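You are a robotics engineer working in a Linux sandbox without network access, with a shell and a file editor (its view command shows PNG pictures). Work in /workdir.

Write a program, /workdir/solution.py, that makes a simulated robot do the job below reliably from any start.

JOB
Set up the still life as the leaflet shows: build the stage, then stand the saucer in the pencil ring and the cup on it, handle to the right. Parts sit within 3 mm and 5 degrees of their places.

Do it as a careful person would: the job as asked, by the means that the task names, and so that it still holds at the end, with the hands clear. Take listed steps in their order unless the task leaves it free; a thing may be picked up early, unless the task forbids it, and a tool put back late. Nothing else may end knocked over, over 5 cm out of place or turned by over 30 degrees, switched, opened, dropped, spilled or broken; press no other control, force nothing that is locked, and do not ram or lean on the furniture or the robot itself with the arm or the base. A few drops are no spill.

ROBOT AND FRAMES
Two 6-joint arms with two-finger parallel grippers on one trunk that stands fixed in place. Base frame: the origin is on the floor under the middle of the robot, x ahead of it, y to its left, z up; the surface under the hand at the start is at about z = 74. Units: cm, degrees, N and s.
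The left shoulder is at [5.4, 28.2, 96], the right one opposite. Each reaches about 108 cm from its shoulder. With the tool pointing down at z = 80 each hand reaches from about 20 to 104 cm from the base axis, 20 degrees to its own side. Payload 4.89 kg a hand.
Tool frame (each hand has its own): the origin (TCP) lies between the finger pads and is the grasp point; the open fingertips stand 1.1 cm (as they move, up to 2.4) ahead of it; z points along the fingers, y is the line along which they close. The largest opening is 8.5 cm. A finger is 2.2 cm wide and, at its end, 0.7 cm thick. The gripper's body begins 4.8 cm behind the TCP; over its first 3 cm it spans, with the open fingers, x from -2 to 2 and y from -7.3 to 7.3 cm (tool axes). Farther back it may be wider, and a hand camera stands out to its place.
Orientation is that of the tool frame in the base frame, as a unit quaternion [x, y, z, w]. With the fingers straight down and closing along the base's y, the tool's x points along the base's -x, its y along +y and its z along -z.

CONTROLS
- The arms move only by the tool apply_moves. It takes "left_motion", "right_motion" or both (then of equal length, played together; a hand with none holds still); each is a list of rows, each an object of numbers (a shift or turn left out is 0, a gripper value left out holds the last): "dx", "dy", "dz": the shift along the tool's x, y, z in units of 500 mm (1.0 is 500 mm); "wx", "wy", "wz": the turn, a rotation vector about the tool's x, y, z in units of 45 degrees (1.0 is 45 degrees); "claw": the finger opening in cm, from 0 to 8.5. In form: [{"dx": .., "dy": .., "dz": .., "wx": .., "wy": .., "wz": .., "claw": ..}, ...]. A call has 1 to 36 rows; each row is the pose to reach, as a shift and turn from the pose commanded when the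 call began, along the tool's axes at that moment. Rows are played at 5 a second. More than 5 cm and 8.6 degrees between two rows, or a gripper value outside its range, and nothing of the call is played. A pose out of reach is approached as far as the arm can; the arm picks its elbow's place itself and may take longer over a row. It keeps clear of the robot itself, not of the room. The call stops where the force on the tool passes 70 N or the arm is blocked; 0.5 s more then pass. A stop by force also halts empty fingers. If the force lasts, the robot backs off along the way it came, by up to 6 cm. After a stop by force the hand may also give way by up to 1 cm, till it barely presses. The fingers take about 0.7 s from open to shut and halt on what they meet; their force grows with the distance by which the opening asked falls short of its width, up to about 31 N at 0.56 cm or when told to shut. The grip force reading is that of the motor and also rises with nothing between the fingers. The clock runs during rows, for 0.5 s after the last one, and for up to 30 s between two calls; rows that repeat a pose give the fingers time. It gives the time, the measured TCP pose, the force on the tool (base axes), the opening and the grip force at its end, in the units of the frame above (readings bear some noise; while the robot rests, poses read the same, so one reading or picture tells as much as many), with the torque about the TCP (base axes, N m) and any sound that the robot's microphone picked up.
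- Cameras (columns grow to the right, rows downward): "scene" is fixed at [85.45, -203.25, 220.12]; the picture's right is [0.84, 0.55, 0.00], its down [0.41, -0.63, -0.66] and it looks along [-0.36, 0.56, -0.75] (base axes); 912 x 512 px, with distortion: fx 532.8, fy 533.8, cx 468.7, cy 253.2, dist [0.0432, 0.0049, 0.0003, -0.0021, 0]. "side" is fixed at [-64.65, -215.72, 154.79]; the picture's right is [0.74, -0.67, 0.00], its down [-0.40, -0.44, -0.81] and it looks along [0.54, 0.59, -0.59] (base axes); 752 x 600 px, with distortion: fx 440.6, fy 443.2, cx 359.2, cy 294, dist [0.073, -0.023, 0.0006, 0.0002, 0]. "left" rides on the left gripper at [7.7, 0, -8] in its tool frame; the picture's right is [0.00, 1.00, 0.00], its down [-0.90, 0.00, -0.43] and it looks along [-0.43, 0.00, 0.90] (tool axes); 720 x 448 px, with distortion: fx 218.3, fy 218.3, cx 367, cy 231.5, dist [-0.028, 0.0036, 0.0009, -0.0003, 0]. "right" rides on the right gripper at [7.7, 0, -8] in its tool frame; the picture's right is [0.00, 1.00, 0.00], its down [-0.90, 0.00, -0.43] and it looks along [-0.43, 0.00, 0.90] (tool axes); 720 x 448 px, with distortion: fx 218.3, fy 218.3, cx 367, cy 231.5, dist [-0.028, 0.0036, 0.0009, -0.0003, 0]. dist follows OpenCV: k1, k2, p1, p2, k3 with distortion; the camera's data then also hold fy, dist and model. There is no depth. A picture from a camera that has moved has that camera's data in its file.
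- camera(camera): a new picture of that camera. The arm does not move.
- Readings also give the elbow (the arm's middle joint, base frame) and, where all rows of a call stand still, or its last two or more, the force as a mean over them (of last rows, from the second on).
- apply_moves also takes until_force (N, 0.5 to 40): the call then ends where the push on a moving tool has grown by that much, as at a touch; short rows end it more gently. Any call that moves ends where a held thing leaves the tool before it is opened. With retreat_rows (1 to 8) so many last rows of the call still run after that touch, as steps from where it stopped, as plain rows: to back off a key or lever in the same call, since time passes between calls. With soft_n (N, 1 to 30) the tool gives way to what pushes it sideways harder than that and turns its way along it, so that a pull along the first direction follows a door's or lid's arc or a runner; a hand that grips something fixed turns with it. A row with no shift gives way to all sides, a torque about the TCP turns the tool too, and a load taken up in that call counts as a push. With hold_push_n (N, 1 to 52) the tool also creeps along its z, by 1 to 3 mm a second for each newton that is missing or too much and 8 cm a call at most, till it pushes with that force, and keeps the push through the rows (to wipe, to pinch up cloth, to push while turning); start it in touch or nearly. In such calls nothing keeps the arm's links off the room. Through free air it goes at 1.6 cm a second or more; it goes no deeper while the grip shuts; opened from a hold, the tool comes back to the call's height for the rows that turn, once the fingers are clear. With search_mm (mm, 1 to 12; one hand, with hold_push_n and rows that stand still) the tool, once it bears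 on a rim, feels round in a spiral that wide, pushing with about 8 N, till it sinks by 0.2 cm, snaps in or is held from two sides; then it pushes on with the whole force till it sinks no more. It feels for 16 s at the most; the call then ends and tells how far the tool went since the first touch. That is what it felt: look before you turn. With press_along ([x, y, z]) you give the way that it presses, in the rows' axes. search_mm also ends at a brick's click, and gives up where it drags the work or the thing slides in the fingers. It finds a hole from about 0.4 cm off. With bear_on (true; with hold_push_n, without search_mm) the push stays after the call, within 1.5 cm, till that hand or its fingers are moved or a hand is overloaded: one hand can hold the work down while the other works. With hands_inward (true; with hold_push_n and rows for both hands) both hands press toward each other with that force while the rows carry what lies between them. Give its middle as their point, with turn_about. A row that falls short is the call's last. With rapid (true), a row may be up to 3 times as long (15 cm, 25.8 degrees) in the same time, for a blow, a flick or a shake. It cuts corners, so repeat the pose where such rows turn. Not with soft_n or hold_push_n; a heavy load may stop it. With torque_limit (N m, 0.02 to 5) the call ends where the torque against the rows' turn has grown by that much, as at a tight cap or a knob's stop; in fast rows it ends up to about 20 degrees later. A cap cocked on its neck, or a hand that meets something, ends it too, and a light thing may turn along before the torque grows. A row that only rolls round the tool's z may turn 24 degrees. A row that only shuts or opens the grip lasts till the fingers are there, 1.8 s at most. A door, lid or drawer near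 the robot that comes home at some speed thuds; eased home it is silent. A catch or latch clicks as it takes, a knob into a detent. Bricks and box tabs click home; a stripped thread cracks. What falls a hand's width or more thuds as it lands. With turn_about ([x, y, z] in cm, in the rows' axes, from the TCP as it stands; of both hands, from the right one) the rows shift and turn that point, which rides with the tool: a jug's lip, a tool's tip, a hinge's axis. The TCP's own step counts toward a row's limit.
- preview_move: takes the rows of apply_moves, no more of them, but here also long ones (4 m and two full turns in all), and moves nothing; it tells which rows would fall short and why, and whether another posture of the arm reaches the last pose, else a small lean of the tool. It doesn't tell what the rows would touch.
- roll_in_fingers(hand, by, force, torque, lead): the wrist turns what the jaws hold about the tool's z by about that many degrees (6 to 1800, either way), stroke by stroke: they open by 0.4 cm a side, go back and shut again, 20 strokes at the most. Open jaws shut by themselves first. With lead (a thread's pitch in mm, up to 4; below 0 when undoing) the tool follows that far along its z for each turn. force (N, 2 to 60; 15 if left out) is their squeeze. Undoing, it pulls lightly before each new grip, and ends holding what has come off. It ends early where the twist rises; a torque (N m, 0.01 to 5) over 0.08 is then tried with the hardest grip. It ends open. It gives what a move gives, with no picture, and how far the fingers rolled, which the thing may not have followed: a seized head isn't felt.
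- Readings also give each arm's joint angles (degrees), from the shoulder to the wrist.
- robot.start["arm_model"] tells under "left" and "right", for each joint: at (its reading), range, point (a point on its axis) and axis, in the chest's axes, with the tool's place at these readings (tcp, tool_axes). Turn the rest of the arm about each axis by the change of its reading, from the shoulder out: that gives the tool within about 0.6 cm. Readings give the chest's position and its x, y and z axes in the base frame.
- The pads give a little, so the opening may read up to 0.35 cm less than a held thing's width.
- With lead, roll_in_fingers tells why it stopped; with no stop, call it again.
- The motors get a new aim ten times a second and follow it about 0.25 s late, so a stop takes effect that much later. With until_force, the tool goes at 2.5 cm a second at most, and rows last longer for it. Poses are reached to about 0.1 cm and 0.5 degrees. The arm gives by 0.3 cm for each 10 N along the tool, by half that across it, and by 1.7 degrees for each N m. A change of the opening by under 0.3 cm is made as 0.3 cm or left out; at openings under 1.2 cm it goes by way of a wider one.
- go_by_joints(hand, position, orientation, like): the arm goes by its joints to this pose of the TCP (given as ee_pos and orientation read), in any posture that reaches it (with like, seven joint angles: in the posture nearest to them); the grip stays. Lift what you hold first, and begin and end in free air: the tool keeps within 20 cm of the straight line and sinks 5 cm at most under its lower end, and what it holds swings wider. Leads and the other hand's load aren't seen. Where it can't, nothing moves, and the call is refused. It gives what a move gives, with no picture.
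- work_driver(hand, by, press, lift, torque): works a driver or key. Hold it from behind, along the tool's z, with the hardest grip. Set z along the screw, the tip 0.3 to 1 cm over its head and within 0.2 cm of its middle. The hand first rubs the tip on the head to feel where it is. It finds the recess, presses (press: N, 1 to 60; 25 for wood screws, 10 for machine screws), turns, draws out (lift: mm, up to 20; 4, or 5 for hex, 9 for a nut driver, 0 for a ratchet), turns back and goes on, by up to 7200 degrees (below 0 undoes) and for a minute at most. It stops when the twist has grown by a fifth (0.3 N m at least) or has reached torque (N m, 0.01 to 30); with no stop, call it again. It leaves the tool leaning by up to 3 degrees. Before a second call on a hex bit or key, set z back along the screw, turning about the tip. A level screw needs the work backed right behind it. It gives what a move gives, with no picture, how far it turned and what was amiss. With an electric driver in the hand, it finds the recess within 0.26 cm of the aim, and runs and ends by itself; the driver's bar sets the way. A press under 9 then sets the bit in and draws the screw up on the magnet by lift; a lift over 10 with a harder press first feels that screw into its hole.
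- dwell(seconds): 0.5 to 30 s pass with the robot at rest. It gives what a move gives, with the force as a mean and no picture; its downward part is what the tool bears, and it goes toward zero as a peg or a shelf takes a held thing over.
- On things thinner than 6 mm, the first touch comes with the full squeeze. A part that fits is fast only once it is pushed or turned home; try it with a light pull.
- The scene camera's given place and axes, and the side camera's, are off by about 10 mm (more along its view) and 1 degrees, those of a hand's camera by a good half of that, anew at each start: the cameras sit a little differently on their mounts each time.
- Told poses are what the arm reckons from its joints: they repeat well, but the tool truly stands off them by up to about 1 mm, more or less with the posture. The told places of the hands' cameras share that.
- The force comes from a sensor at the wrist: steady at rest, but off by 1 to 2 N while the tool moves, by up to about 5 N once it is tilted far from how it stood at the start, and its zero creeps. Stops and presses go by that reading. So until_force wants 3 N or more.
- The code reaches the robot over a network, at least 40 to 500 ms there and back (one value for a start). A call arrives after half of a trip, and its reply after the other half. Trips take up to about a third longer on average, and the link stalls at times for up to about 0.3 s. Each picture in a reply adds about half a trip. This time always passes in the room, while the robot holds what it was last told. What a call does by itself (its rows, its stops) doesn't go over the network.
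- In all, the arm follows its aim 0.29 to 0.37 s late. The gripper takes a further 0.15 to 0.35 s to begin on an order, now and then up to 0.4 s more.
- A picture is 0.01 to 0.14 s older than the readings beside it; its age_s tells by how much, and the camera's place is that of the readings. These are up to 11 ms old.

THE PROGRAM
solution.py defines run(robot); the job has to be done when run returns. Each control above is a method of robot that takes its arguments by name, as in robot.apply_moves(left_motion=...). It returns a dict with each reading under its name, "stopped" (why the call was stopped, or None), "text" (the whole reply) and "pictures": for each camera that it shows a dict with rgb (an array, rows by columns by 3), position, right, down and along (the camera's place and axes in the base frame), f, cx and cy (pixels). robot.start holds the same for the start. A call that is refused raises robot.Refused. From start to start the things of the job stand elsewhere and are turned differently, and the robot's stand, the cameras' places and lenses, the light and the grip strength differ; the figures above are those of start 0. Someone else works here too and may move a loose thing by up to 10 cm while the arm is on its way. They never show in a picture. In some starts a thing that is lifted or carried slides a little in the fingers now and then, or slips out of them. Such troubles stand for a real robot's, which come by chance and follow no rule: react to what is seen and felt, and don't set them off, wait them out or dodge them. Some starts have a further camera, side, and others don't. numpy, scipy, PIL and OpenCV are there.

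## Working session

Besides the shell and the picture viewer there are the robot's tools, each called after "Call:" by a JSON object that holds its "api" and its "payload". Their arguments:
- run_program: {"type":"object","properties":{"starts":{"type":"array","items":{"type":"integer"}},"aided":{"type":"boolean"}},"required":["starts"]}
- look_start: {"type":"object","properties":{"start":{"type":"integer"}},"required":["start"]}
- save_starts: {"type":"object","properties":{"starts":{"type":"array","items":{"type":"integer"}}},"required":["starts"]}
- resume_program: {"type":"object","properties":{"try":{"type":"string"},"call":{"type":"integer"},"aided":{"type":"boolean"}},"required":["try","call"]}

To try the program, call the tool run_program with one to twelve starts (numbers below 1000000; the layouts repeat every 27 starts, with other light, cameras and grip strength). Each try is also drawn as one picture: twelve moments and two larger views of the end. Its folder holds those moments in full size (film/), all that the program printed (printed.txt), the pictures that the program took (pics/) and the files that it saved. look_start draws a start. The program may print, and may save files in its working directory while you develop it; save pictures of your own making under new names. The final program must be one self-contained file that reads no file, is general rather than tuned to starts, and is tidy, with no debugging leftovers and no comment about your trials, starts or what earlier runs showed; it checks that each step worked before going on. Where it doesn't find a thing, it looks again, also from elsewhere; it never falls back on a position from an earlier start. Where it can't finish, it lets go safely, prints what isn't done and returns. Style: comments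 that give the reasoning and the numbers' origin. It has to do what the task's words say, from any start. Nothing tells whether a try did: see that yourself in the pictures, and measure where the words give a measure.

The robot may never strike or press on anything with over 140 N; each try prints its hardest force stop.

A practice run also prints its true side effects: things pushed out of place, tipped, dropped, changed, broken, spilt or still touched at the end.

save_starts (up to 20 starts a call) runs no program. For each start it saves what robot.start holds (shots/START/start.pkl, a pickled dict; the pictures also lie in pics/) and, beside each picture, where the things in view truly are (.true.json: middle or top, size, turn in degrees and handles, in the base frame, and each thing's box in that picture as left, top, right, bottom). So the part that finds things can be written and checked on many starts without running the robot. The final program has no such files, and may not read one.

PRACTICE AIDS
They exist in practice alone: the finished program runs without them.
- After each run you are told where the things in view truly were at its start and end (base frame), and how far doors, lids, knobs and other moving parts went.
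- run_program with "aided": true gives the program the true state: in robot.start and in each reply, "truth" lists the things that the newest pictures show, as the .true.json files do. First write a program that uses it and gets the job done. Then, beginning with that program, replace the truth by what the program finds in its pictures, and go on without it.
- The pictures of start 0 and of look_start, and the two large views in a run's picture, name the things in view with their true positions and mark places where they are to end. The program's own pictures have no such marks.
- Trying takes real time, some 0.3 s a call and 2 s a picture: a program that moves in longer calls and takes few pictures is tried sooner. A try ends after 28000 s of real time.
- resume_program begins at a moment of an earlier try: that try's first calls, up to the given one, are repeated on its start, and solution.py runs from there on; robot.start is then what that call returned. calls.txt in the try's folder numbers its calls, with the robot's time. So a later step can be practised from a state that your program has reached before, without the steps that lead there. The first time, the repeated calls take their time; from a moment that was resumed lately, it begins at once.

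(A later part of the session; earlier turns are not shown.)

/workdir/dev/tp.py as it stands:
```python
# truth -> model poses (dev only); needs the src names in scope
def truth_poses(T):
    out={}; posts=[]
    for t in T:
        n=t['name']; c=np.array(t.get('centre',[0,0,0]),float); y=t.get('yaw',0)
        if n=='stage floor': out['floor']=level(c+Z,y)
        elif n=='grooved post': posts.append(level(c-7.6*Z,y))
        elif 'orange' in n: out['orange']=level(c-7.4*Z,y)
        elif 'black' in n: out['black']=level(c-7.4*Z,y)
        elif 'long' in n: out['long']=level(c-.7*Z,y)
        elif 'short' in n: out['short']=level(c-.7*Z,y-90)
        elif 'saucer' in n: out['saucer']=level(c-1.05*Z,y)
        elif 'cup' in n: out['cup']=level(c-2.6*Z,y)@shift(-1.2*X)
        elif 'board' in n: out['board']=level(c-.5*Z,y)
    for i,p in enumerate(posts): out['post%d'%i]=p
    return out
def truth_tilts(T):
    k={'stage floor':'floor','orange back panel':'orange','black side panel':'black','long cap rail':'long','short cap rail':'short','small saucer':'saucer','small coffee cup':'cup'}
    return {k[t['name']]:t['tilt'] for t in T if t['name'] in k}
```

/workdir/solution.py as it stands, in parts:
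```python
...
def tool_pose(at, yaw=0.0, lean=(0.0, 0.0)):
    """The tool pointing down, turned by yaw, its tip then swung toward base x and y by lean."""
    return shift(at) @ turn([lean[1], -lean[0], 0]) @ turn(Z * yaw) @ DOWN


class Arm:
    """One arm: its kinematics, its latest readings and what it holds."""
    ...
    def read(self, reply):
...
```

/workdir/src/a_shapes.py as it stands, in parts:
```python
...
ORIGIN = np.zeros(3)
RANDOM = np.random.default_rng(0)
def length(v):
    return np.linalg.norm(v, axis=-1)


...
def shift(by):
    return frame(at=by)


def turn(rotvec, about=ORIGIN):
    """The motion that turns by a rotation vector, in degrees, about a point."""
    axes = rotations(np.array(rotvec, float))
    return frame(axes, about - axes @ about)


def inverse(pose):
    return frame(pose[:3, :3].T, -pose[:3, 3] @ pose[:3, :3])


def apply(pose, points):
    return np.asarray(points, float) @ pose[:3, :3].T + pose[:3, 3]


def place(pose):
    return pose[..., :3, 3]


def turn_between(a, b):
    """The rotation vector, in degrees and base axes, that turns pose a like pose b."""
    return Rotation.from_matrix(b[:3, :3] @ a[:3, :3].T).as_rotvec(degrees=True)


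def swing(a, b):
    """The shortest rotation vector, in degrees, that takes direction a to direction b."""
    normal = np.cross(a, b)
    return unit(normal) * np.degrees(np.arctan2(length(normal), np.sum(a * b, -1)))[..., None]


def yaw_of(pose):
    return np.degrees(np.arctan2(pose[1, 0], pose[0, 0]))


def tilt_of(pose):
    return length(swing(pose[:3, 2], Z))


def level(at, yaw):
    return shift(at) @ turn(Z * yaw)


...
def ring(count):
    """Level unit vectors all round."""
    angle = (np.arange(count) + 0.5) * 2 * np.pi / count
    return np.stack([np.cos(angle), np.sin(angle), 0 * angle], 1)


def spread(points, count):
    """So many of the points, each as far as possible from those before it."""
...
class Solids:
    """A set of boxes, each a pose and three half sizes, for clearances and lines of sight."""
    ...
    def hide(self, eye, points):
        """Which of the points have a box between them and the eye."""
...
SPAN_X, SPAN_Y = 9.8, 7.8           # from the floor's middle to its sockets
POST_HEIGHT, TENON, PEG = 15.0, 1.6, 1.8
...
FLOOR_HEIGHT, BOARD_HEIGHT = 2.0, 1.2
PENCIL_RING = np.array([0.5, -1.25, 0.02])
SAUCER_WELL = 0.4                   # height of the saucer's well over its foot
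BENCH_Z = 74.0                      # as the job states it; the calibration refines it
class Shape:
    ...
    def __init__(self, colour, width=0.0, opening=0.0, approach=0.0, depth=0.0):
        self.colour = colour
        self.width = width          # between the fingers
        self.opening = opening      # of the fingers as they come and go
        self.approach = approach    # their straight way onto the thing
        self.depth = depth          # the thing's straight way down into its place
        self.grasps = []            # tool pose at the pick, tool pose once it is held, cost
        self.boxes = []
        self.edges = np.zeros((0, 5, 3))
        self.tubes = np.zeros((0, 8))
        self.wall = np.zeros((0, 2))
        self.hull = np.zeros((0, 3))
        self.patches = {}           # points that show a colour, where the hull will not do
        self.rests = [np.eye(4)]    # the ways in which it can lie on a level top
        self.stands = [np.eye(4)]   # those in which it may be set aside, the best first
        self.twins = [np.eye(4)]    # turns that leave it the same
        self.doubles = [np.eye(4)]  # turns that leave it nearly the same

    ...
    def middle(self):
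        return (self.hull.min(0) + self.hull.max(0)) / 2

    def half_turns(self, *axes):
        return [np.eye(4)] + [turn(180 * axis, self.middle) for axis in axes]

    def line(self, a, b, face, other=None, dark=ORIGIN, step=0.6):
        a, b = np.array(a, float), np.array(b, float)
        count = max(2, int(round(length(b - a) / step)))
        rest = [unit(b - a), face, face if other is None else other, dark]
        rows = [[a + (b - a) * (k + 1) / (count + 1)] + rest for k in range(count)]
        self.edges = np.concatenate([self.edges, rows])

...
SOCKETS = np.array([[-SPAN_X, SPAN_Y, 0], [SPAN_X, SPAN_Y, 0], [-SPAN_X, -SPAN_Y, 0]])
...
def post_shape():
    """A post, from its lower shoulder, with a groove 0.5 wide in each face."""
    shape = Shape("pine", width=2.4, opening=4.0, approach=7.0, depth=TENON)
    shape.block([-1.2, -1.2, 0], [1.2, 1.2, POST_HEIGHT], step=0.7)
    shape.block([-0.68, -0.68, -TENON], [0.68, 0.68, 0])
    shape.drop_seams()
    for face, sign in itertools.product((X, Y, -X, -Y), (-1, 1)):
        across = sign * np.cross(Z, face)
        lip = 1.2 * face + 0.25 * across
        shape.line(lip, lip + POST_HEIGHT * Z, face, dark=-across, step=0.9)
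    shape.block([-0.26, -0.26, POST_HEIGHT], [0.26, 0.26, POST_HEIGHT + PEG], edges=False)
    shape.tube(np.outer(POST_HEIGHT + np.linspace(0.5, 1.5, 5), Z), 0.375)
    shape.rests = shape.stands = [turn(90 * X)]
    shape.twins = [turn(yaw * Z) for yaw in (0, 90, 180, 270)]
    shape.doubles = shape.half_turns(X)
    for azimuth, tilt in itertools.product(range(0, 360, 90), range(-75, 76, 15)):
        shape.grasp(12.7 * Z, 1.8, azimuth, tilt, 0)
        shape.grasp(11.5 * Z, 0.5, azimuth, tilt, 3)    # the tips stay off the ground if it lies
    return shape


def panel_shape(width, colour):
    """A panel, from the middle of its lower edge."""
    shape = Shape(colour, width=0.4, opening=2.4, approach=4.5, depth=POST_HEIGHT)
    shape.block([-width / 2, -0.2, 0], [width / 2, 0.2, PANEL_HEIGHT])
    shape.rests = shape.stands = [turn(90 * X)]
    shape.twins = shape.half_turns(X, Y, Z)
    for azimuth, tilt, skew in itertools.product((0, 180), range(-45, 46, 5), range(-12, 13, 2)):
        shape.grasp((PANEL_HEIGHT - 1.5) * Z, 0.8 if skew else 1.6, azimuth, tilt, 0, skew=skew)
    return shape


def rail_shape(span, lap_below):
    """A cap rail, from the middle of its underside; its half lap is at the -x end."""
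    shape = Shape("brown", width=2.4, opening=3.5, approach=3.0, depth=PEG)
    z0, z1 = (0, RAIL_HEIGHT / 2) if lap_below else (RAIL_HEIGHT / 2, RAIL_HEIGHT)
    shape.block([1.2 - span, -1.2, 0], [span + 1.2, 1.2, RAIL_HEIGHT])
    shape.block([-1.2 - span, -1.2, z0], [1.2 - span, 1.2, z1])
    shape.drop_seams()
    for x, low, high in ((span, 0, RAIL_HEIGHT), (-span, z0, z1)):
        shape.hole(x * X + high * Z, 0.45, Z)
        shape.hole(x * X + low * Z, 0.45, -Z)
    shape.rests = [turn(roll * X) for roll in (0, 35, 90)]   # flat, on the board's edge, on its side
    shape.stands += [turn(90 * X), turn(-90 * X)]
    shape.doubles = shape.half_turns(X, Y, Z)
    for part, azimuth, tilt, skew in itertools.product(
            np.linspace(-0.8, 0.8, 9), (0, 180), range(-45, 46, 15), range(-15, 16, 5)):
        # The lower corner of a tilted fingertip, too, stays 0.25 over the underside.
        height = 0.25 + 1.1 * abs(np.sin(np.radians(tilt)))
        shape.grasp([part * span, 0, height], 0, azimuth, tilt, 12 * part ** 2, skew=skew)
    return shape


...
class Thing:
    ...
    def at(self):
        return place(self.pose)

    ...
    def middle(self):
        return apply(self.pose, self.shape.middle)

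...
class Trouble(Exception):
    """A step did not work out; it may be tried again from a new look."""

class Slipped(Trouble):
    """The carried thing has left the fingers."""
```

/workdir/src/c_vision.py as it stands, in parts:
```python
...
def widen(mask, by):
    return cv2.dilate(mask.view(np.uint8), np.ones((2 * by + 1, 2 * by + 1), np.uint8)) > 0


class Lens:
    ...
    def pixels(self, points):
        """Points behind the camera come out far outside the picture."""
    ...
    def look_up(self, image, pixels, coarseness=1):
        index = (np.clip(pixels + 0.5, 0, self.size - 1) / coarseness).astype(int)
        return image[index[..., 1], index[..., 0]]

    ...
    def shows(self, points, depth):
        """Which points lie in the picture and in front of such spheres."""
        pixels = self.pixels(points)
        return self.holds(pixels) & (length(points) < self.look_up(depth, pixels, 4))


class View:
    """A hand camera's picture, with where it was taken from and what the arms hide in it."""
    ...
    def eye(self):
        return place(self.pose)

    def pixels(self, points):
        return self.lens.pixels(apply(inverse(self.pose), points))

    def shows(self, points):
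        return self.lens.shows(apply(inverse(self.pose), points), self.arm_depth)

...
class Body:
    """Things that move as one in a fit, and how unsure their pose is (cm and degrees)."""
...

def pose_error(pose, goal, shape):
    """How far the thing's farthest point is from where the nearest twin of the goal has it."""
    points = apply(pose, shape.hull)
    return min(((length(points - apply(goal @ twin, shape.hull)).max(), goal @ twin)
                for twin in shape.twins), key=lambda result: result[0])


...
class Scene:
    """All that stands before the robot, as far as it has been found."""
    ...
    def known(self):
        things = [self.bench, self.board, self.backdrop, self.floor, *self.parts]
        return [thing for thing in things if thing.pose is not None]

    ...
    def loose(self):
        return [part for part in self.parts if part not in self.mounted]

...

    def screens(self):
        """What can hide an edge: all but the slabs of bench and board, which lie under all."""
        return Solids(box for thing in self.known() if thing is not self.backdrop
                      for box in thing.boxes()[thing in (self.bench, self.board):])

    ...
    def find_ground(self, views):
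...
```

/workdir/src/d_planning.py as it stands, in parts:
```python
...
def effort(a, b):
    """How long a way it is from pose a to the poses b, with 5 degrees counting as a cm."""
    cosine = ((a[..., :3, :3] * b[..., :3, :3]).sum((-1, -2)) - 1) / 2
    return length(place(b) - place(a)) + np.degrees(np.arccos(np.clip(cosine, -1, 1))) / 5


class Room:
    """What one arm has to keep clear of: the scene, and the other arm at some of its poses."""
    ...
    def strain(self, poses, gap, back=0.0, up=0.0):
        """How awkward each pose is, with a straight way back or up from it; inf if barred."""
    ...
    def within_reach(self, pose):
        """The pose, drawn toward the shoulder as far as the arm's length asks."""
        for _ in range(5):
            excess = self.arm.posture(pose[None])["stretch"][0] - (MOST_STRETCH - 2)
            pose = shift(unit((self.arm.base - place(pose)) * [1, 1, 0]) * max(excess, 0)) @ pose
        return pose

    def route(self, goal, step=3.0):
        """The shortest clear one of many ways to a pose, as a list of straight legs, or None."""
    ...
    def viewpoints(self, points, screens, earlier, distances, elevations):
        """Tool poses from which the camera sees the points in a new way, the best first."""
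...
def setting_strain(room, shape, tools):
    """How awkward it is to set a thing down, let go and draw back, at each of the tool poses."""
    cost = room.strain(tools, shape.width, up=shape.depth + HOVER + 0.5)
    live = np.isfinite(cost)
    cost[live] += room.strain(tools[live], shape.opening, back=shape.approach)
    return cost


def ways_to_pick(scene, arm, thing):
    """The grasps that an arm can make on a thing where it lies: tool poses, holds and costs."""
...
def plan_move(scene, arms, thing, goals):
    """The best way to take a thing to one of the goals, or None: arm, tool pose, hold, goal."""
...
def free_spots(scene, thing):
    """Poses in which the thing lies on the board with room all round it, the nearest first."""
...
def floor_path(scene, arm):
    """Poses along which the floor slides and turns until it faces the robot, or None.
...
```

```bash
cd /workdir; python3 - <<'E'
s=open('src/a_shapes.py').read()
s=s.replace("range(-12, 13, 2))","range(-16, 17, 2))")
s=s.replace('''        self.boxes = []
        self.edges''','''        self.entries = []           # a point that enters a mouth, and that mouth once it is home
        self.feel = np.vstack([ORIGIN, 0.14 * ring(5), 0.28 * ring(8)])    # where to try for it
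        self.boxes = []
        self.edges''')
s=s.replace('''    shape.doubles = shape.half_turns(X)
''','''    shape.doubles = shape.half_turns(X)
    shape.entries = [(-TENON * Z, ORIGIN)]
''')
s=s.replace('''    shape.twins = shape.half_turns(X, Y, Z)
''','''    shape.twins = shape.half_turns(X, Y, Z)
    # A groove leaves 1 mm beyond the panel's end and 0.5 mm to either side of it.
    shape.entries = [(end * width / 2, end * (width / 2 - 0.12) + POST_HEIGHT * Z) for end in (X, -X)]
    shape.feel = np.outer([0, 0.06, -0.06, 0.12, -0.12, 0.18, -0.18, 0.03, -0.03], Y)
''')
s=s.replace('''    shape.doubles = shape.half_turns(X, Y, Z)
''','''    shape.doubles = shape.half_turns(X, Y, Z)
    shape.entries = [(x * X + z * Z, x * X + PEG * Z) for x, z in ((span, 0), (-span, z0))]
''')
open('src/a_shapes.py','w').write(s)
s=open('src/c_vision.py').read()
s=s.replace('''def pose_error(''','''def has_gone(thing, views, scene):
    """Whether the views look at the thing's known place and do not show its colour there."""
    shape, screens = thing.shape, scene.screens(without=[thing])
    inner = shape.middle + 0.7 * (spread(shape.hull, 20) - shape.middle)
    hits = []
    for view, (colour, points) in itertools.product(views, (shape.patches or {shape.colour: inner}).items()):
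        points = apply(thing.pose, points)
        points = points[view.shows(points) & ~screens.hide(view.eye, points) & (length(points - view.eye) < 60)]
        hits.extend(view.lens.look_up(widen(view.masks[colour], 3), view.pixels(points)))
    return len(hits) > 10 and np.mean(hits) < 0.6


def pose_error(''')
s=s.replace('''    def screens(self):
        """What can hide an edge: all but the slabs of bench and board, which lie under all."""
        return Solids(box for thing in self.known() if thing is not self.backdrop
''','''    def seats(self, part):
        """Where the leaflet has a part, in the floor's frame; a post may take any free socket."""
        if part in self.posts:
            sockets = zip(SOCKETS, apply(self.floor.pose, SOCKETS))
            return [shift(local) for local, at in sockets
                    if all(length(post.at - at) > 2 for post in self.mounted)]
        return [{self.back_panel: shift(SPAN_Y * Y),
                 self.side_panel: level(-SPAN_X * X, 90),
                 self.long_rail: shift([0, SPAN_Y, POST_HEIGHT]),
                 self.short_rail: level([-SPAN_X, 0, POST_HEIGHT], -90),
                 self.saucer: shift(PENCIL_RING),
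                 self.cup: shift(PENCIL_RING + SAUCER_WELL * Z)}[part]]

    def goals(self, part):
        return [self.floor.pose @ seat @ twin for seat in self.seats(part) for twin in part.shape.twins]

    def settle(self, thing):
        """A low thing that is within 3.5 mm of lying flat on a top does lie flat on it."""
        axes = np.vstack([thing.pose[:3, :3].T, -thing.pose[:3, :3].T])
        flat = turn(swing(axes[axes[:, 2].argmax()], Z), thing.middle) @ thing.pose
        hull = apply(flat, thing.shape.hull)
        if np.ptp(hull[:, 2]) < 5.5 and length(hull - thing.hull).max() < 0.35:
            drops = self.board.at[2] + np.array([-BOARD_HEIGHT, 0, FLOOR_HEIGHT]) - hull[:, 2].min()
            drop = min(drops, key=abs)
            thing.pose = shift(drop * Z) @ flat if abs(drop) < 0.35 else thing.pose

    def screens(self, without=()):
        """What can hide an edge: all but the slabs of bench and board, which lie under all."""
        return Solids(box for thing in self.known() if thing not in (self.backdrop, *without)
''')
open('src/c_vision.py','w').write(s)
E
cat > src/e_hands.py <<'E'
# ---------------------------------------------------------------------- moving and looking

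FOUND = 0.35    # a right pose has 0.4 to 0.9 of its edges borne out, a wrong one 0.3 at most


class Hands:
    """Moves the arms clear of the scene, and takes pictures."""

    def __init__(self, robot):
        self.robot, self.scene = robot, Scene()
        self.arms = [Arm(name, robot.start) for name in ("left", "right")]

    def other(self, arm):
        return self.arms[arm is self.arms[0]]

    def room(self, arm, other_poses=()):
        return Room(self.scene, arm, other=self.other(arm), other_poses=other_poses)

    def call(self, arm, rows, **options):
        """Play rows and take the readings. Returns why the call stopped, or None."""
        try:
            reply = self.robot.apply_moves(**{arm.name + "_motion": rows}, **options)
        except self.robot.Refused as refusal:
            raise Trouble(f"a move was refused: {refusal}") from refusal
        for each in self.arms:
            each.read(reply)
        load, stopped = arm.load, reply["stopped"]
        if load and ("left the tool" in str(stopped) or arm.gap < load.shape.width / 2 - 0.3):
            arm.load = load.pose = None
            raise Trouble(f"the {load.name} has slipped out of the fingers")
        return stopped

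    def play(self, arm, poses, **options):
        """Move through poses. Returns why the arm stopped short, or None."""
        while len(poses):
            steps = inverse(arm.pose) @ poses[:34]
            turns = Rotation.from_matrix(steps[:, :3, :3]).as_rotvec(degrees=True)
            count = np.argmax(np.r_[length(turns) > 160, True])
            rows = [dict(zip(("dx", "dy", "dz", "wx", "wy", "wz"), row))
                    for row in np.c_[place(steps) / 50, turns / 45][:count].tolist()]
            # Two rows at rest let the arm catch up, so that readings and pictures are steady.
            stopped = self.call(arm, rows + 2 * rows[-1:], **options)
            if stopped or effort(arm.pose, poses[count - 1]) > 1.6:
                return stopped or "it fell short"
            poses = poses[count:]
        return None

    def move(self, arm, goal, step, **options):
        """Go straight to a pose, by `step` cm a row."""
        return self.play(arm, arm.line(arm.pose, goal, step), **options)

    def grip(self, arm, opening):
        self.call(arm, [{"claw": opening}] * 4)

    def go(self, room, goal):
        """Go to a pose by a clear way; False if there is none."""
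        arm = room.arm
        legs = room.route(goal, step=2.5 if arm.load else 4.0)
        if not legs:
            return False
        # A row at rest at each bend keeps the arm from cutting the corner.
        stopped = self.play(arm, np.concatenate([part for leg in legs for part in (leg, leg[-1:])]))
        if stopped:
            raise Trouble(f"the {arm.name} arm stopped on its way: {stopped}")
        return True

    def travel(self, arm, goal):
        if not self.go(self.room(arm), goal):
            if not self.other(arm).load:
                self.park(self.other(arm))
            if not self.go(self.room(arm), goal):
                raise Trouble(f"there is no clear way for the {arm.name} arm")

    def park(self, arm):
        """Take a hand up and back to its own side, from where it overlooks the bench."""
        rest = tool_pose([62, 38 * arm.side, BENCH_Z + 38])
        if effort(arm.pose, rest) > 2 and not self.go(self.room(arm), rest):
            self.move(arm, shift(5 * Z) @ arm.pose @ shift(-4 * Z), 0.5, until_force=12)
            self.go(self.room(arm), rest)

    def view(self, arm):
        return View(arm, self.other(arm), self.robot.camera(camera=arm.name)["pictures"][arm.name])

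    def look(self, arm, points, count, distances, elevations, through=(), earlier=(), keep_clear=()):
        """Take up to `count` pictures of some points, each from another side."""
        views = []
        for _ in range(count):
            room = self.room(arm, keep_clear)
            for pose in room.viewpoints(points, self.scene.screens(without=through),
                                        [*earlier, *views], distances, elevations):
                if self.go(room, pose):
                    views.append(self.view(arm))
                    break
        return views

    def look_at(self, arm, thing, count, distances, elevations, earlier=()):
        self.park(self.other(arm))
        return self.look(arm, spread(thing.hull, 16), count, distances, elevations, [thing], earlier)

    def overview(self, number):
        """A picture from high up by each hand: from the front, from the back or from the side."""
        x, y, height, yaw, lean = [(74, 24, 38, 0, (0, 0)), (84, 32, 31, -150, (22, 0)),
                                   (68, 38, 34, -70, (10, -15))][number % 3]
        for arm in self.arms:
            pose = tool_pose([x, y * arm.side, BENCH_Z + height], yaw * arm.side, (lean[0], lean[1] * arm.side))
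            if self.scene.board.pose is None:
                self.move(arm, pose, 4.0)
            else:
                self.go(self.room(arm), self.room(arm).within_reach(pose))
        return [self.view(arm) for arm in self.arms]


class Surveyor(Hands):
    """Finds the things and keeps their poses up to date."""

    def survey(self):
        scene, views = self.scene, []
        for number in range(3):
            try:
                views += self.overview(number)
                scene.find_ground(views)
            except Trouble as trouble:
                print("looking again:", trouble)
                continue
            if seek(scene.floor, views, scene, may_tilt=False) > FOUND:
                break
        else:
            raise Trouble("the stage floor was not found")
        self.find_racked(views)
        for arm in self.arms:
            self.calibrate(arm)
        views = self.overview(1) + self.overview(0)
        fit([Body([scene.board], 1.0, 0.3, 0, 1.0)], views, scene)
        # The floor lies on the board, and its height is known far better.
        scene.board.pose[2, 3] = scene.floor.at[2] - FLOOR_HEIGHT
        scene.bench.pose[2, 3] = scene.board.at[2] - BOARD_HEIGHT
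        scene.backdrop.pose = scene.board.pose
        self.find_racked(views)
        self.update(views)

    def find_racked(self, views):
        """Posts and panels are first looked for in the board's rack and stands."""
        scene = self.scene
        racked = [shift([x, 10, 2.1]) for x in (-25, -32, -39)]
        racked += [shift([31, 12.9, 0]), level([-19.9, -5, 0], 90)]
        for part, pose in zip(scene.parts, racked):
            part.pose = scene.board.pose @ pose
        for part in scene.parts[:len(racked)]:
            fit([Body([part], 0.4, 0.1, 2, 1.5, centre=part.at)], views, scene)

    def calibrate(self, arm):
        """Measure how a camera sits on its hand, from six views of the floor."""
        scene, floor, sightings = self.scene, self.scene.floor, []
        for _ in range(16):
            for view in self.look_at(arm, floor, 1, (22, 36), (50, 88), [view for view, _ in sightings]):
                before = floor.pose
                if fit([Body([floor], 0.8, 0.8, 1.0, 1.5)], [view], scene)[0] > 0.6:
                    sightings.append((view, floor.pose))
                    floor.pose = before
                else:
                    floor.pose = before
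                    if has_gone(floor, [view], scene):
                        self.find_stage([view])
                        sightings = []
            if len(sightings) >= 6:
                mount = arm.mount
                pose, errors = calibrate(arm, sightings)
                if errors.max() < 0.5:
                    floor.pose = pose
                    return
                # The views disagree, so one is wrong or the floor was moved between them.
                arm.mount = mount
                del sightings[errors.argmax()]
        raise Trouble(f"the {arm.name} camera could not be calibrated")

    def update(self, views):
        """Find those loose parts again that have been moved, or are not known."""
        scene = self.scene
        lying = [part for part in scene.loose() if all(arm.load is not part for arm in self.arms)]
        for part in lying:
            if part.pose is not None and has_gone(part, views, scene):
                part.pose = None
        for part in lying:
            if part.pose is None and seek(part, views, scene) < FOUND:
                part.pose = None

    def find_stage(self, views):
        """Measure where the floor stands with all that is on it, seeking it if it was moved."""
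        scene, floor = self.scene, self.scene.floor
        stage = scene.stage()
        if fit([Body(stage, 0.4, 0.03, 0, 1.5)], views, scene)[0] > FOUND and not has_gone(floor, views, scene):
            return
        before, poses = floor.pose, [thing.pose for thing in stage]
        for thing in scene.mounted:
            thing.pose = None
        found = seek(floor, views, scene, may_tilt=False) > FOUND
        motion = floor.pose @ inverse(before) if found else np.eye(4)
        for thing, pose in zip(stage, poses):
            thing.pose = motion @ pose
        if not found:
            raise Trouble("the stage is not in sight")

    def inspect(self, part):
        """Measure a loose part from close by, after looking round for it if need be."""
        scene, views = self.scene, []
        for number in range(3):
            if part.pose is None:
                views += self.overview(number)
                self.update(views)
        if part.pose is None:
            raise Trouble(f"the {part.name} was not found")
        arm = self.arms[int(part.middle[1] < 0)]
        if np.ptp(part.hull[:, 2]) > 14:
            views = self.look_at(arm, part, 2, (22, 30), (30, 70))
            quality, = fit([Body([part], 0.3, 0.05, 2, 1.5, centre=part.at)], views, scene)
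        else:
            # Low views show at which end a rail has its lap, and how a cup lies.
            views = self.look_at(arm, part, 3, (16, 23), (32, 70))
            quality = 0
        if quality < FOUND and seek(part, views, scene) < FOUND:
            part.pose = None
            raise Trouble(f"the {part.name} is not where it was")
        scene.settle(part)
        pose = part.pose
        self.update(views)
        part.pose = pose


E
cat > src/f_job.py <<'E'
# -------------------------------------------------------------------------------- the job

STAGGER = 1.0   # a part with two ends to enter leads by this much with the first


class Builder(Surveyor):
    """Takes the parts to their places."""

    def grasp(self, arm, part, tool, hold):
        """Close the fingers on a part, after a last look that it is still there."""
        scene, shape = self.scene, part.shape
        before, back = part.pose, shift(-shape.approach * Z)
        self.park(self.other(arm))
        self.grip(arm, shape.opening)
        self.travel(arm, tool @ back)
        views = [self.view(arm)]
        quality, = fit([Body([part], 0.15, 0.03, 0.5, 1.0)], views, scene)
        if quality < 0.25 or pose_error(part.pose, before, shape)[0] > 1 or has_gone(part, views, scene):
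            part.pose = before
            self.update(views)
            raise Trouble(f"the {part.name} is not where it was")
        tool = part.pose @ inverse(before) @ tool
        self.move(arm, tool @ back, 1.0)
        if not self.move(arm, tool, 0.5, until_force=8) or effort(arm.pose, tool) < 0.6:
            self.grip(arm, 0)
            if shape.width / 2 - 0.3 < arm.gap < shape.width + 0.6:
                arm.load, arm.hold = part, hold
                return
            self.grip(arm, shape.opening)
        self.move(arm, arm.pose @ back, 1.0)
        raise Trouble(f"the fingers missed the {part.name}")

    def pick(self, arm, part, tool, hold):
        self.grasp(arm, part, tool, hold)
        if self.move(arm, shift(RISE * Z) @ arm.pose, 0.5, until_force=30):
            self.release(arm)
            raise Trouble(f"the {part.name} does not come free")

    def release(self, arm):
        shape, arm.load = arm.load.shape, None
        self.grip(arm, shape.opening)
        self.move(arm, arm.pose @ shift(-shape.approach * Z), 1.0)

    def align(self, arm, pose, point, tolerance):
        """Bring the load to a pose, and one point of it finely so.

        The arm moves in steps of a mm and half a degree. Slight turns about the point make
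        these steps fall otherwise, until the readings have the point where it belongs.
        """
        aim = apply(pose, point)
        for attempt in range(10):
            stir = turn(RANDOM.uniform(-0.4, 0.4, 3) * (attempt > 1), aim)
            self.move(arm, stir @ pose @ inverse(arm.hold), 0.8)
            error = (apply(arm.load.pose, point) - aim) @ pose[:3, :3]
            if (np.abs(error[:2]) < tolerance).all():
                break

    def measure_load(self, arm, views):
        """Measure the load and the stage in the same views, and so against each other."""
        scene, part = self.scene, arm.load
        self.find_stage(views)
        told, results = part.pose, []
        for double in part.shape.doubles if part in (scene.long_rail, scene.short_rail) else [np.eye(4)]:
            part.pose = told @ double
            quality, = fit([Body([part], 0.35, 0.5, 4, 3, centre=place(arm.pose))], views, scene)
            results.append((quality, part.pose))
        quality, part.pose = max(results, key=lambda result: result[0])
        if quality < 0.3:
            part.pose = told
            raise Trouble(f"the {part.name} does not sit in the fingers as it did")
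        # A post has play in its socket, so each may lean and be turned a little.
        posts = [Body([post], 0.04, 0.02, 0.3, 1.5, centre=post.at) for post in scene.mounted[:3]]
        fit([Body([part], 0.2, 0.2, 2, 2), Body([scene.floor], 0.2, 0.03, 0, 0.5), *posts], views, scene, snap=False)
        arm.hold = inverse(arm.pose) @ part.pose

    def hover(self, arm, seat):
        """Hold the load over its seat, where the other hand's camera helps to measure it."""
        scene, part = self.scene, arm.load
        up = shift((part.shape.depth + HOVER) * Z)
        for _ in range(3):
            goal = scene.floor.pose @ seat
            tool = goal @ inverse(arm.hold)
            self.travel(arm, up @ tool)
            points = [apply(shift(z * Z) @ goal, mouth) for _, mouth in part.shape.entries for z in (0.3, 1.5, HOVER)]
            points = np.array(points) if points else spread(part.hull, 12)
            views = self.look(self.other(arm), points, 2, (15, 28), (20, 60), through=[part],
                              keep_clear=[tool, tool @ shift(-part.shape.approach * Z)])
            self.measure_load(arm, views + [self.view(arm)])
            if pose_error(part.pose, up @ scene.floor.pose @ seat, part.shape)[0] < 1.5:
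                return
            self.park(self.other(arm))
        raise Trouble(f"the {part.name} does not come to rest over its place")

    def enter(self, arm, goal):
        """Feel the load's ends into their mouths, one after the other.

        Returns the goal, shifted to where the mouths proved to be.
        """
        scene, part = self.scene, arm.load
        points, mouths = (np.array(column) for column in zip(*part.shape.entries))
        mouths = apply(goal, mouths)
        pose = goal
        if len(points) > 1:
            for mouth in mouths:
                post = min(scene.posts, key=lambda post: length(post.at - mouth))
                socket = min(SOCKETS, key=lambda at: length(apply(scene.floor.pose, at) - mouth))
                upright = pose_error(post.pose, scene.floor.pose @ shift(socket), post.shape)[1]
                mouth[:] = apply(post.pose @ inverse(upright), mouth)
            pose = turn(swing(goal[:3, :3] @ (points[1] - points[0]), mouths[1] - mouths[0] + STAGGER * Z)) @ goal
        found, tolerance = ORIGIN, np.array([0.06, 0.02 if part.shape.width < 1 else 0.06])
        for point, mouth in zip(points, mouths):
            for offset in found + part.shape.feel @ goal[:3, :3].T:
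                pose = shift(mouth + offset + 0.3 * Z - apply(pose, point)) @ pose
                self.align(arm, pose, point, tolerance)
                start, force = arm.pose, arm.force
                stopped = self.move(arm, shift(-0.65 * Z) @ start, 0.1, until_force=4)
                if not stopped and (arm.force - force)[2] < 3:
                    found = offset
                    break
                self.move(arm, start, 0.3)
            else:
                self.move(arm, shift(HOVER * Z + STAGGER * Z) @ arm.pose, 0.5)
                raise Trouble(f"the {part.name} does not go in")
        return shift(found) @ goal

    def set_in(self, arm, seat):
        """Take the load to a seat on the floor, lower it until it is home, and let go."""
        scene, part = self.scene, arm.load
        self.hover(arm, seat)
        goal = scene.floor.pose @ seat
        if part.shape.entries:
            goal = self.enter(arm, goal)
            self.move(arm, shift(max(part.shape.depth - 1.2, 0.5) * Z) @ goal @ inverse(arm.hold), 0.2, until_force=15)
        else:
            self.align(arm, shift(0.7 * Z) @ goal, ORIGIN, 0.04)
        # Fast to just over home, then slowly, since a stop takes effect 0.3 s late.
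        for left, step, force in ((0.7, 0.5, 20), (-0.35, 0.1, 8 if part.shape.entries else 3)):
            down = part.at[2] - goal[2, 3] - left
            if down > 0.1 and self.move(arm, shift(-down * Z) @ arm.pose, step, until_force=force):
                break
        if part.at[2] - goal[2, 3] > 0.5:
            self.move(arm, shift((goal[2, 3] + part.shape.depth + HOVER - part.at[2]) * Z) @ arm.pose, 0.5)
            raise Trouble(f"the {part.name} does not go home")
        self.release(arm)

    def check(self, part, goal_tolerance):
        """Look at a part that has been set down, and count it as done if it is in its place."""
        scene = self.scene
        views = [self.view(arm) for arm in self.arms]
        _, quality = fit([Body(scene.stage(), 0.2, 0.03, 0, 0.5), Body([part], 0.25, 0.1, 1, 3)], views, scene)
        goal = min((pose_error(part.pose, goal, part.shape) for goal in scene.goals(part)), key=lambda result: result[0])[1]
        off = length(part.middle - apply(goal, part.shape.middle))
        turned = tilt_of(part.pose) if part is scene.saucer else length(turn_between(part.pose, goal))
        print(f"the {part.name} is {10 * off:.1f} mm and {turned:.1f} degrees from its place")
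        if quality < 0.25 or off > goal_tolerance or turned > 4:
            raise Trouble(f"the {part.name} is not in its place")
        scene.mounted.append(part)

    def set_aside(self, arm, spots):
        """Lay the load down on the first of the spots that suits the way in which it is held."""
        part = arm.load
        tools = np.reshape(spots, (-1, 4, 4)) @ inverse(arm.hold)
        cost = setting_strain(Room(self.scene, arm), part.shape, shift(0.3 * Z) @ tools) + 0.3 * np.arange(len(tools))
        if not np.isfinite(cost).any():
            raise Trouble(f"there is no spot on which to lay the {part.name}")
        tool = tools[cost.argmin()]
        self.park(self.other(arm))
        self.travel(arm, shift(HOVER * Z) @ tool)
        self.move(arm, shift(-0.4 * Z) @ tool, 0.2, until_force=3)
        self.release(arm)

    def restage(self, part):
        """Lay a part that cannot go to its place in one go to where it can."""
        scene, pose, spots = self.scene, part.pose, free_spots(self.scene, part)
        handy = []
        for part.pose in spots[:20]:
            if plan_move(scene, self.arms, part, scene.goals(part)):
                handy.append(part.pose)
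        part.pose = pose
        plan = plan_move(scene, self.arms, part, handy) or plan_move(scene, self.arms, part, spots)
        if not plan:
            raise Trouble(f"the {part.name} lies where the fingers cannot take it")
        arm, tool, hold, spot = plan
        self.pick(arm, part, tool, hold)
        self.set_aside(arm, [spot])

    def mount(self, part):
        scene = self.scene
        self.inspect(part)
        plan = plan_move(scene, self.arms, part, scene.goals(part))
        if not plan:
            self.restage(part)
            return
        arm, tool, hold, goal = plan
        seat = inverse(scene.floor.pose) @ goal
        self.pick(arm, part, tool, hold)
        for tries_left in (2, 1, 0):
            try:
                self.set_in(arm, seat)
                break
            except Trouble as trouble:
                if not (tries_left and arm.load):
                    raise
                print("once more:", trouble)
        self.check(part, 0.4 if part.shape.entries else 0.2)

    def turn_floor(self):
        """Slide and turn the floor by its first post until it faces the robot."""
        scene, floor, post = self.scene, self.scene.floor, self.scene.mounted[0]
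        end = None
        for _ in range(4):
            path = floor_path(scene, self.arms[1])
            if path is None or effort(floor.pose, path[-1] if end is None else end) < 2:
                return
            end, strokes = path[-1], []
            for arm in self.arms:
                room = Room(scene, arm, without=[post])
                for tool, hold, cost in zip(*ways_to_pick(scene, arm, post)):
                    if tool[2, 2] < -0.8:
                        tools = path @ inverse(floor.pose) @ tool
                        count = 3 * np.argmin(np.r_[np.isfinite(room.strain(tools[::3], post.shape.opening, back=post.shape.approach)), False]) - 2
                        count = len(tools) if count > len(tools) - 3 else count
                        strokes.append((count - 3 * cost + 30 * (count == len(tools)), arm, tools[:count], inverse(hold)))
            if not strokes:
                return
            _, arm, tools, hold = max(strokes, key=lambda stroke: stroke[0])
            self.grasp(arm, post, tools[0], hold)
            start = arm.pose
            stopped = self.play(arm, tools @ inverse(tools[0]) @ start)
            # The tenon has 3 degrees of play. A turn each way leaves the floor in its middle.
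            last = arm.pose
            for angle in () if stopped else (3.5, -3.5, 0):
                self.move(arm, turn(angle * Z, post.at) @ last, 0.6)
            floor.pose = level(apply(arm.pose @ inverse(start), floor.at) * [1, 1, 0] + floor.at * Z,
                               yaw_of(arm.pose @ inverse(start) @ floor.pose))
            self.release(arm)
            views = self.look_at(arm, floor, 2, (24, 34), (45, 80))
            fit([Body([floor], 0.6, 0.03, 0, 3), Body([post], 0.3, 0.1, 1, 2)], views, scene)

    def let_go(self):
        """Lay down what the hands hold, and take them clear."""
        for arm in self.arms:
            try:
                if arm.load:
                    self.set_aside(arm, free_spots(self.scene, arm.load))
            except Trouble:
                if arm.load:
                    self.move(arm, shift((BENCH_Z - arm.load.hull[:, 2].min()) * Z) @ arm.pose, 0.3, until_force=4)
                    self.release(arm)
        for arm in self.arms:
            self.park(arm)

    def attempt(self, step, done, tries):
        for _ in range(tries):
            try:
                step()
                if done():
                    return True
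            except Trouble as trouble:
                print("trouble:", trouble)
                self.let_go()
        return False

    def build(self):
        scene = self.scene
        self.survey()
        for part in scene.parts:
            if not self.attempt(lambda: self.mount(part), lambda: part in scene.mounted, 5):
                return
            if len(scene.mounted) == 1:
                self.attempt(self.turn_floor, lambda: True, 3)


def run(robot):
    builder = Builder(robot)
    try:
        builder.build()
        builder.let_go()
    except Trouble as trouble:
        print("giving up:", trouble)
    missing = [part.name for part in builder.scene.loose()]
    print("not in place: " + ", ".join(missing) if missing else "the still life is set up")
E
python3 - <<'E'
s=open('/workdir/src/a_shapes.py').read()
s=s[:s.index('class Slipped')]
open('/workdir/src/a_shapes.py','w').write(s)
E
cat > dev/tail.py <<'E'

# ---- dev only
import pickle as _pk, time as _tm, traceback as _tb, builtins as _bi
np.set_printoptions(precision=2,suppress=True,linewidth=200)
_L=dict(views=[],fits=[]); _S=dict(truth={},tilts={},calls=0,clock=0,b=None); _F=open('dev.txt','w'); _OUT=[]
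def _log(*a): _bi.print('[%d %.0f]'%(_S['calls'],_S['clock']),*a,file=_F,flush=True)
def print(*a):
    _log('PRINT',*a); t=' '.join(map(str,a))
    if 'from its place' not in t: _OUT.append('[%d] '%_S['calls']+t)
def _names(sc): return dict(board=sc.board,bench=sc.bench,floor=sc.floor,post0=sc.posts[0],post1=sc.posts[1],post2=sc.posts[2],orange=sc.back_panel,black=sc.side_panel,long=sc.long_rail,short=sc.short_rail,saucer=sc.saucer,cup=sc.cup)
def _state():
    b=_S['b']; N=_names(b.scene)
    return dict(poses={k:None if t.pose is None else t.pose.copy() for k,t in N.items()},mounted=[k for m in b.scene.mounted for k,t in N.items() if t is m],bench=b.scene.bench.shape.boxes,
      arms={a.name:dict(pose=a.pose,gap=a.gap,mount=a.mount,grey=a.grey,hold=a.hold,load=[k for k,t in N.items() if t is a.load]) for a in b.arms},call=_S['calls'],truth=_S.get('raw'))
def _err(t):
    if t.pose is None or not _S.get('raw'): return ''
    k=[k for k,x in _names(_S['b'].scene).items() if x is t][0]; P=truth_poses(_S['raw'])
    c=[p for n,p in P.items() if n[:4]==k[:4]]
    if not c: return k+' ?'
    g=pose_error(t.pose,min(c,key=lambda p:length(place(p)-t.at)),t.shape)[1]
    return '%s err %s %s'%(k,t.middle-apply(g,t.shape.middle),turn_between(g,t.pose).round(1))
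class _Robot:
    def __init__(s,r): s.r=r; s.start=r.start; s.Refused=r.Refused
    def __getattr__(s,n):
        def f(**k):
            _S['calls']+=1; r=getattr(s.r,n)(**k); _S['clock']=r.get('clock',_S['clock'])
            if n=='camera': _S['raw']=r.get('truth')
            if n=='apply_moves':
                h='left' if 'left_motion' in k else 'right'; rows=k[h+'_motion']; o={a:b for a,b in k.items() if 'motion' not in a}
                snd=[l for l in r['text'].splitlines() if 'sound' in l.lower() or 'microph' in l.lower()]
                if o or r['stopped'] or 'claw' in rows[0] or snd: _log('  ',h[0],len(rows),o or rows[0].get('claw',''),np.array(r[h+'_ee_pos']),'F',np.array(r[h+'_wrist_force']),'T',np.array(r[h+'_ft_torque']),'gap',r[h+'_finger_gap'],(r['stopped'] or '')[:60],*snd)
            return r
        return f
def _wrap(cls,name,before=None,after=None):
    f=getattr(cls,name)
    def g(self,*a,**k):
        if before: before(self,*a,**k)
        r=f(self,*a,**k)
        if after: after(self,r,*a,**k)
        return r
    setattr(cls,name,g)
def _v(self,v,arm): v.call=_S['calls']; _L['views'].append(dict(_state(),hand=arm.name))
_wrap(Hands,'view',after=_v)
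_fit=fit
def fit(bodies,views,scene,**k):
    if _S.get('seek'): return _fit(bodies,views,scene,**k)
    st=_state(); r=_fit(bodies,views,scene,**k); N=_names(scene)
    _L['fits'].append(dict(before=st,after=_state(),views=[v.call for v in views],bodies=[([k for t in b.things for k in N if N[k] is t],b.doubt) for b in bodies]))
    _log('fit#%d'%(len(_L['fits'])-1),[v.call for v in views],np.array(r),*[_err(b.things[0]) or b.things[0].name for b in bodies[:2]]); return r
_seek=seek
def seek(thing,views,scene,*a,**k):
    st=_state(); _S['seek']=1; r=_seek(thing,views,scene,*a,**k); _S['seek']=0; N=_names(scene)
    _L['fits'].append(dict(before=st,after=_state(),views=[v.call for v in views],bodies=[([k for k in N if N[k] is thing],None)]))
    _log('seek#%d'%(len(_L['fits'])-1),thing.name,[v.call for v in views],round(r,2),_err(thing)); return r
_wrap(Builder,'__init__',after=lambda s,r,*a:_S.update(b=s))
_wrap(Builder,'mount',before=lambda s,p,*a:_log('=== mount',p.name))
_wrap(Builder,'turn_floor',before=lambda s,*a:_log('=== turn floor'))
_wrap(Builder,'restage',before=lambda s,p,*a:print('restage',p.name))
_wrap(Builder,'grasp',before=lambda s,arm,p,tool,hold:_log('grasp',arm.name,place(tool),'z',tool[:3,2],'x',tool[:3,0],'skew %.0f'%length(turn_between(tool@hold,p.pose))))
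_wrap(Builder,'align',after=lambda s,r,arm,pose,pt,*a:_log('  aligned',(apply(arm.load.pose,pt)-apply(pose,pt))@pose[:3,:3],'at',apply(pose,pt)))
_run=run
def run(robot):
    t0=_tm.process_time()
    _L['start']={k:v for k,v in robot.start.items() if k!='pictures'}; _L['start']['pictures']={n:{k:v for k,v in p.items() if k!='rgb'} for n,p in robot.start['pictures'].items()}
    try: _run(_Robot(robot))
    except Exception: print(_tb.format_exc()[-900:])
    _pk.dump(_L,open('log.pkl','wb'))
    _bi.print('\n'.join(_OUT[-14:])); _bi.print('calls',_S['calls'],'pics',len(_L['views']),'cpu %.0f'%(_tm.process_time()-t0))
E
cat > build.sh <<'E'
#!/bin/sh
cd /workdir
if [ "$1" = dev ]; then cat src/?_*.py dev/tp.py dev/tail.py $2 > solution.py; else cat src/?_*.py > solution.py; fi
python3 -m py_compile solution.py && wc -l solution.py
E
chmod +x build.sh; ./build.sh dev
```

```text
1986 solution.py
```

Call:
{"api": "run_program", "payload": {"starts": [23], "aided": true}}

```text
start 23: the program ran to its end; ended at 1046 s after 424 calls; force stops 0; side effects: none; picture: runs/010_start23/film.png
truly, at the start (base frame, cm): stage floor middle [73.0, 3.6, 76.2], turned -85.0 degrees; grooved post middle [91.7, 39.6, 84.9], turned -92.0 degrees; grooved post middle [91.6, 32.6, 84.9], turned -92.0 degrees; grooved post middle [91.4, 25.6, 84.9], turned -92.0 degrees; orange back panel middle [92.6, -30.5, 82.6], turned -92.0 degrees; black side panel middle [76.2, 20.7, 82.6], turned -2.0 degrees; long cap rail middle [85.4, -29.3, 75.9], turned -92.0 degrees; short cap rail middle [82.1, 34.1, 75.9], turned -179.0 degrees; small saucer middle [72.7, -18.4, 76.2], turned 1.0 degrees; small coffee cup middle [72.3, -39.9, 77.8], turned -39.0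 degrees
truly, at the end (base frame, cm): stage floor middle [74.7, 3.4, 76.2], turned -91.0 degrees; grooved post middle [82.4, -6.5, 84.9], turned -91.0 degrees; grooved post middle [67.1, 13.3, 84.9], turned -91.0 degrees; grooved post middle [82.7, 13.0, 84.9], turned -91.0 degrees; orange back panel middle [82.5, 3.2, 84.6], turned -91.0 degrees; black side panel middle [74.9, 13.1, 84.6], turned -1.0 degrees; long cap rail middle [82.5, 3.2, 92.9], turned -91.0 degrees; short cap rail middle [74.9, 13.2, 92.9], turned -91.0 degrees; small saucer middle [73.4, 2.8, 78.2], turned -1.0 degrees; small coffee cup middle [73.4, 1.7, 80.2], turned -90.0 degrees
[289] trouble: the short cap rail is not in its place
[327] trouble: the short cap rail is not in its place
[424] the still life is set up
calls 424 pics 118 cpu 48
```

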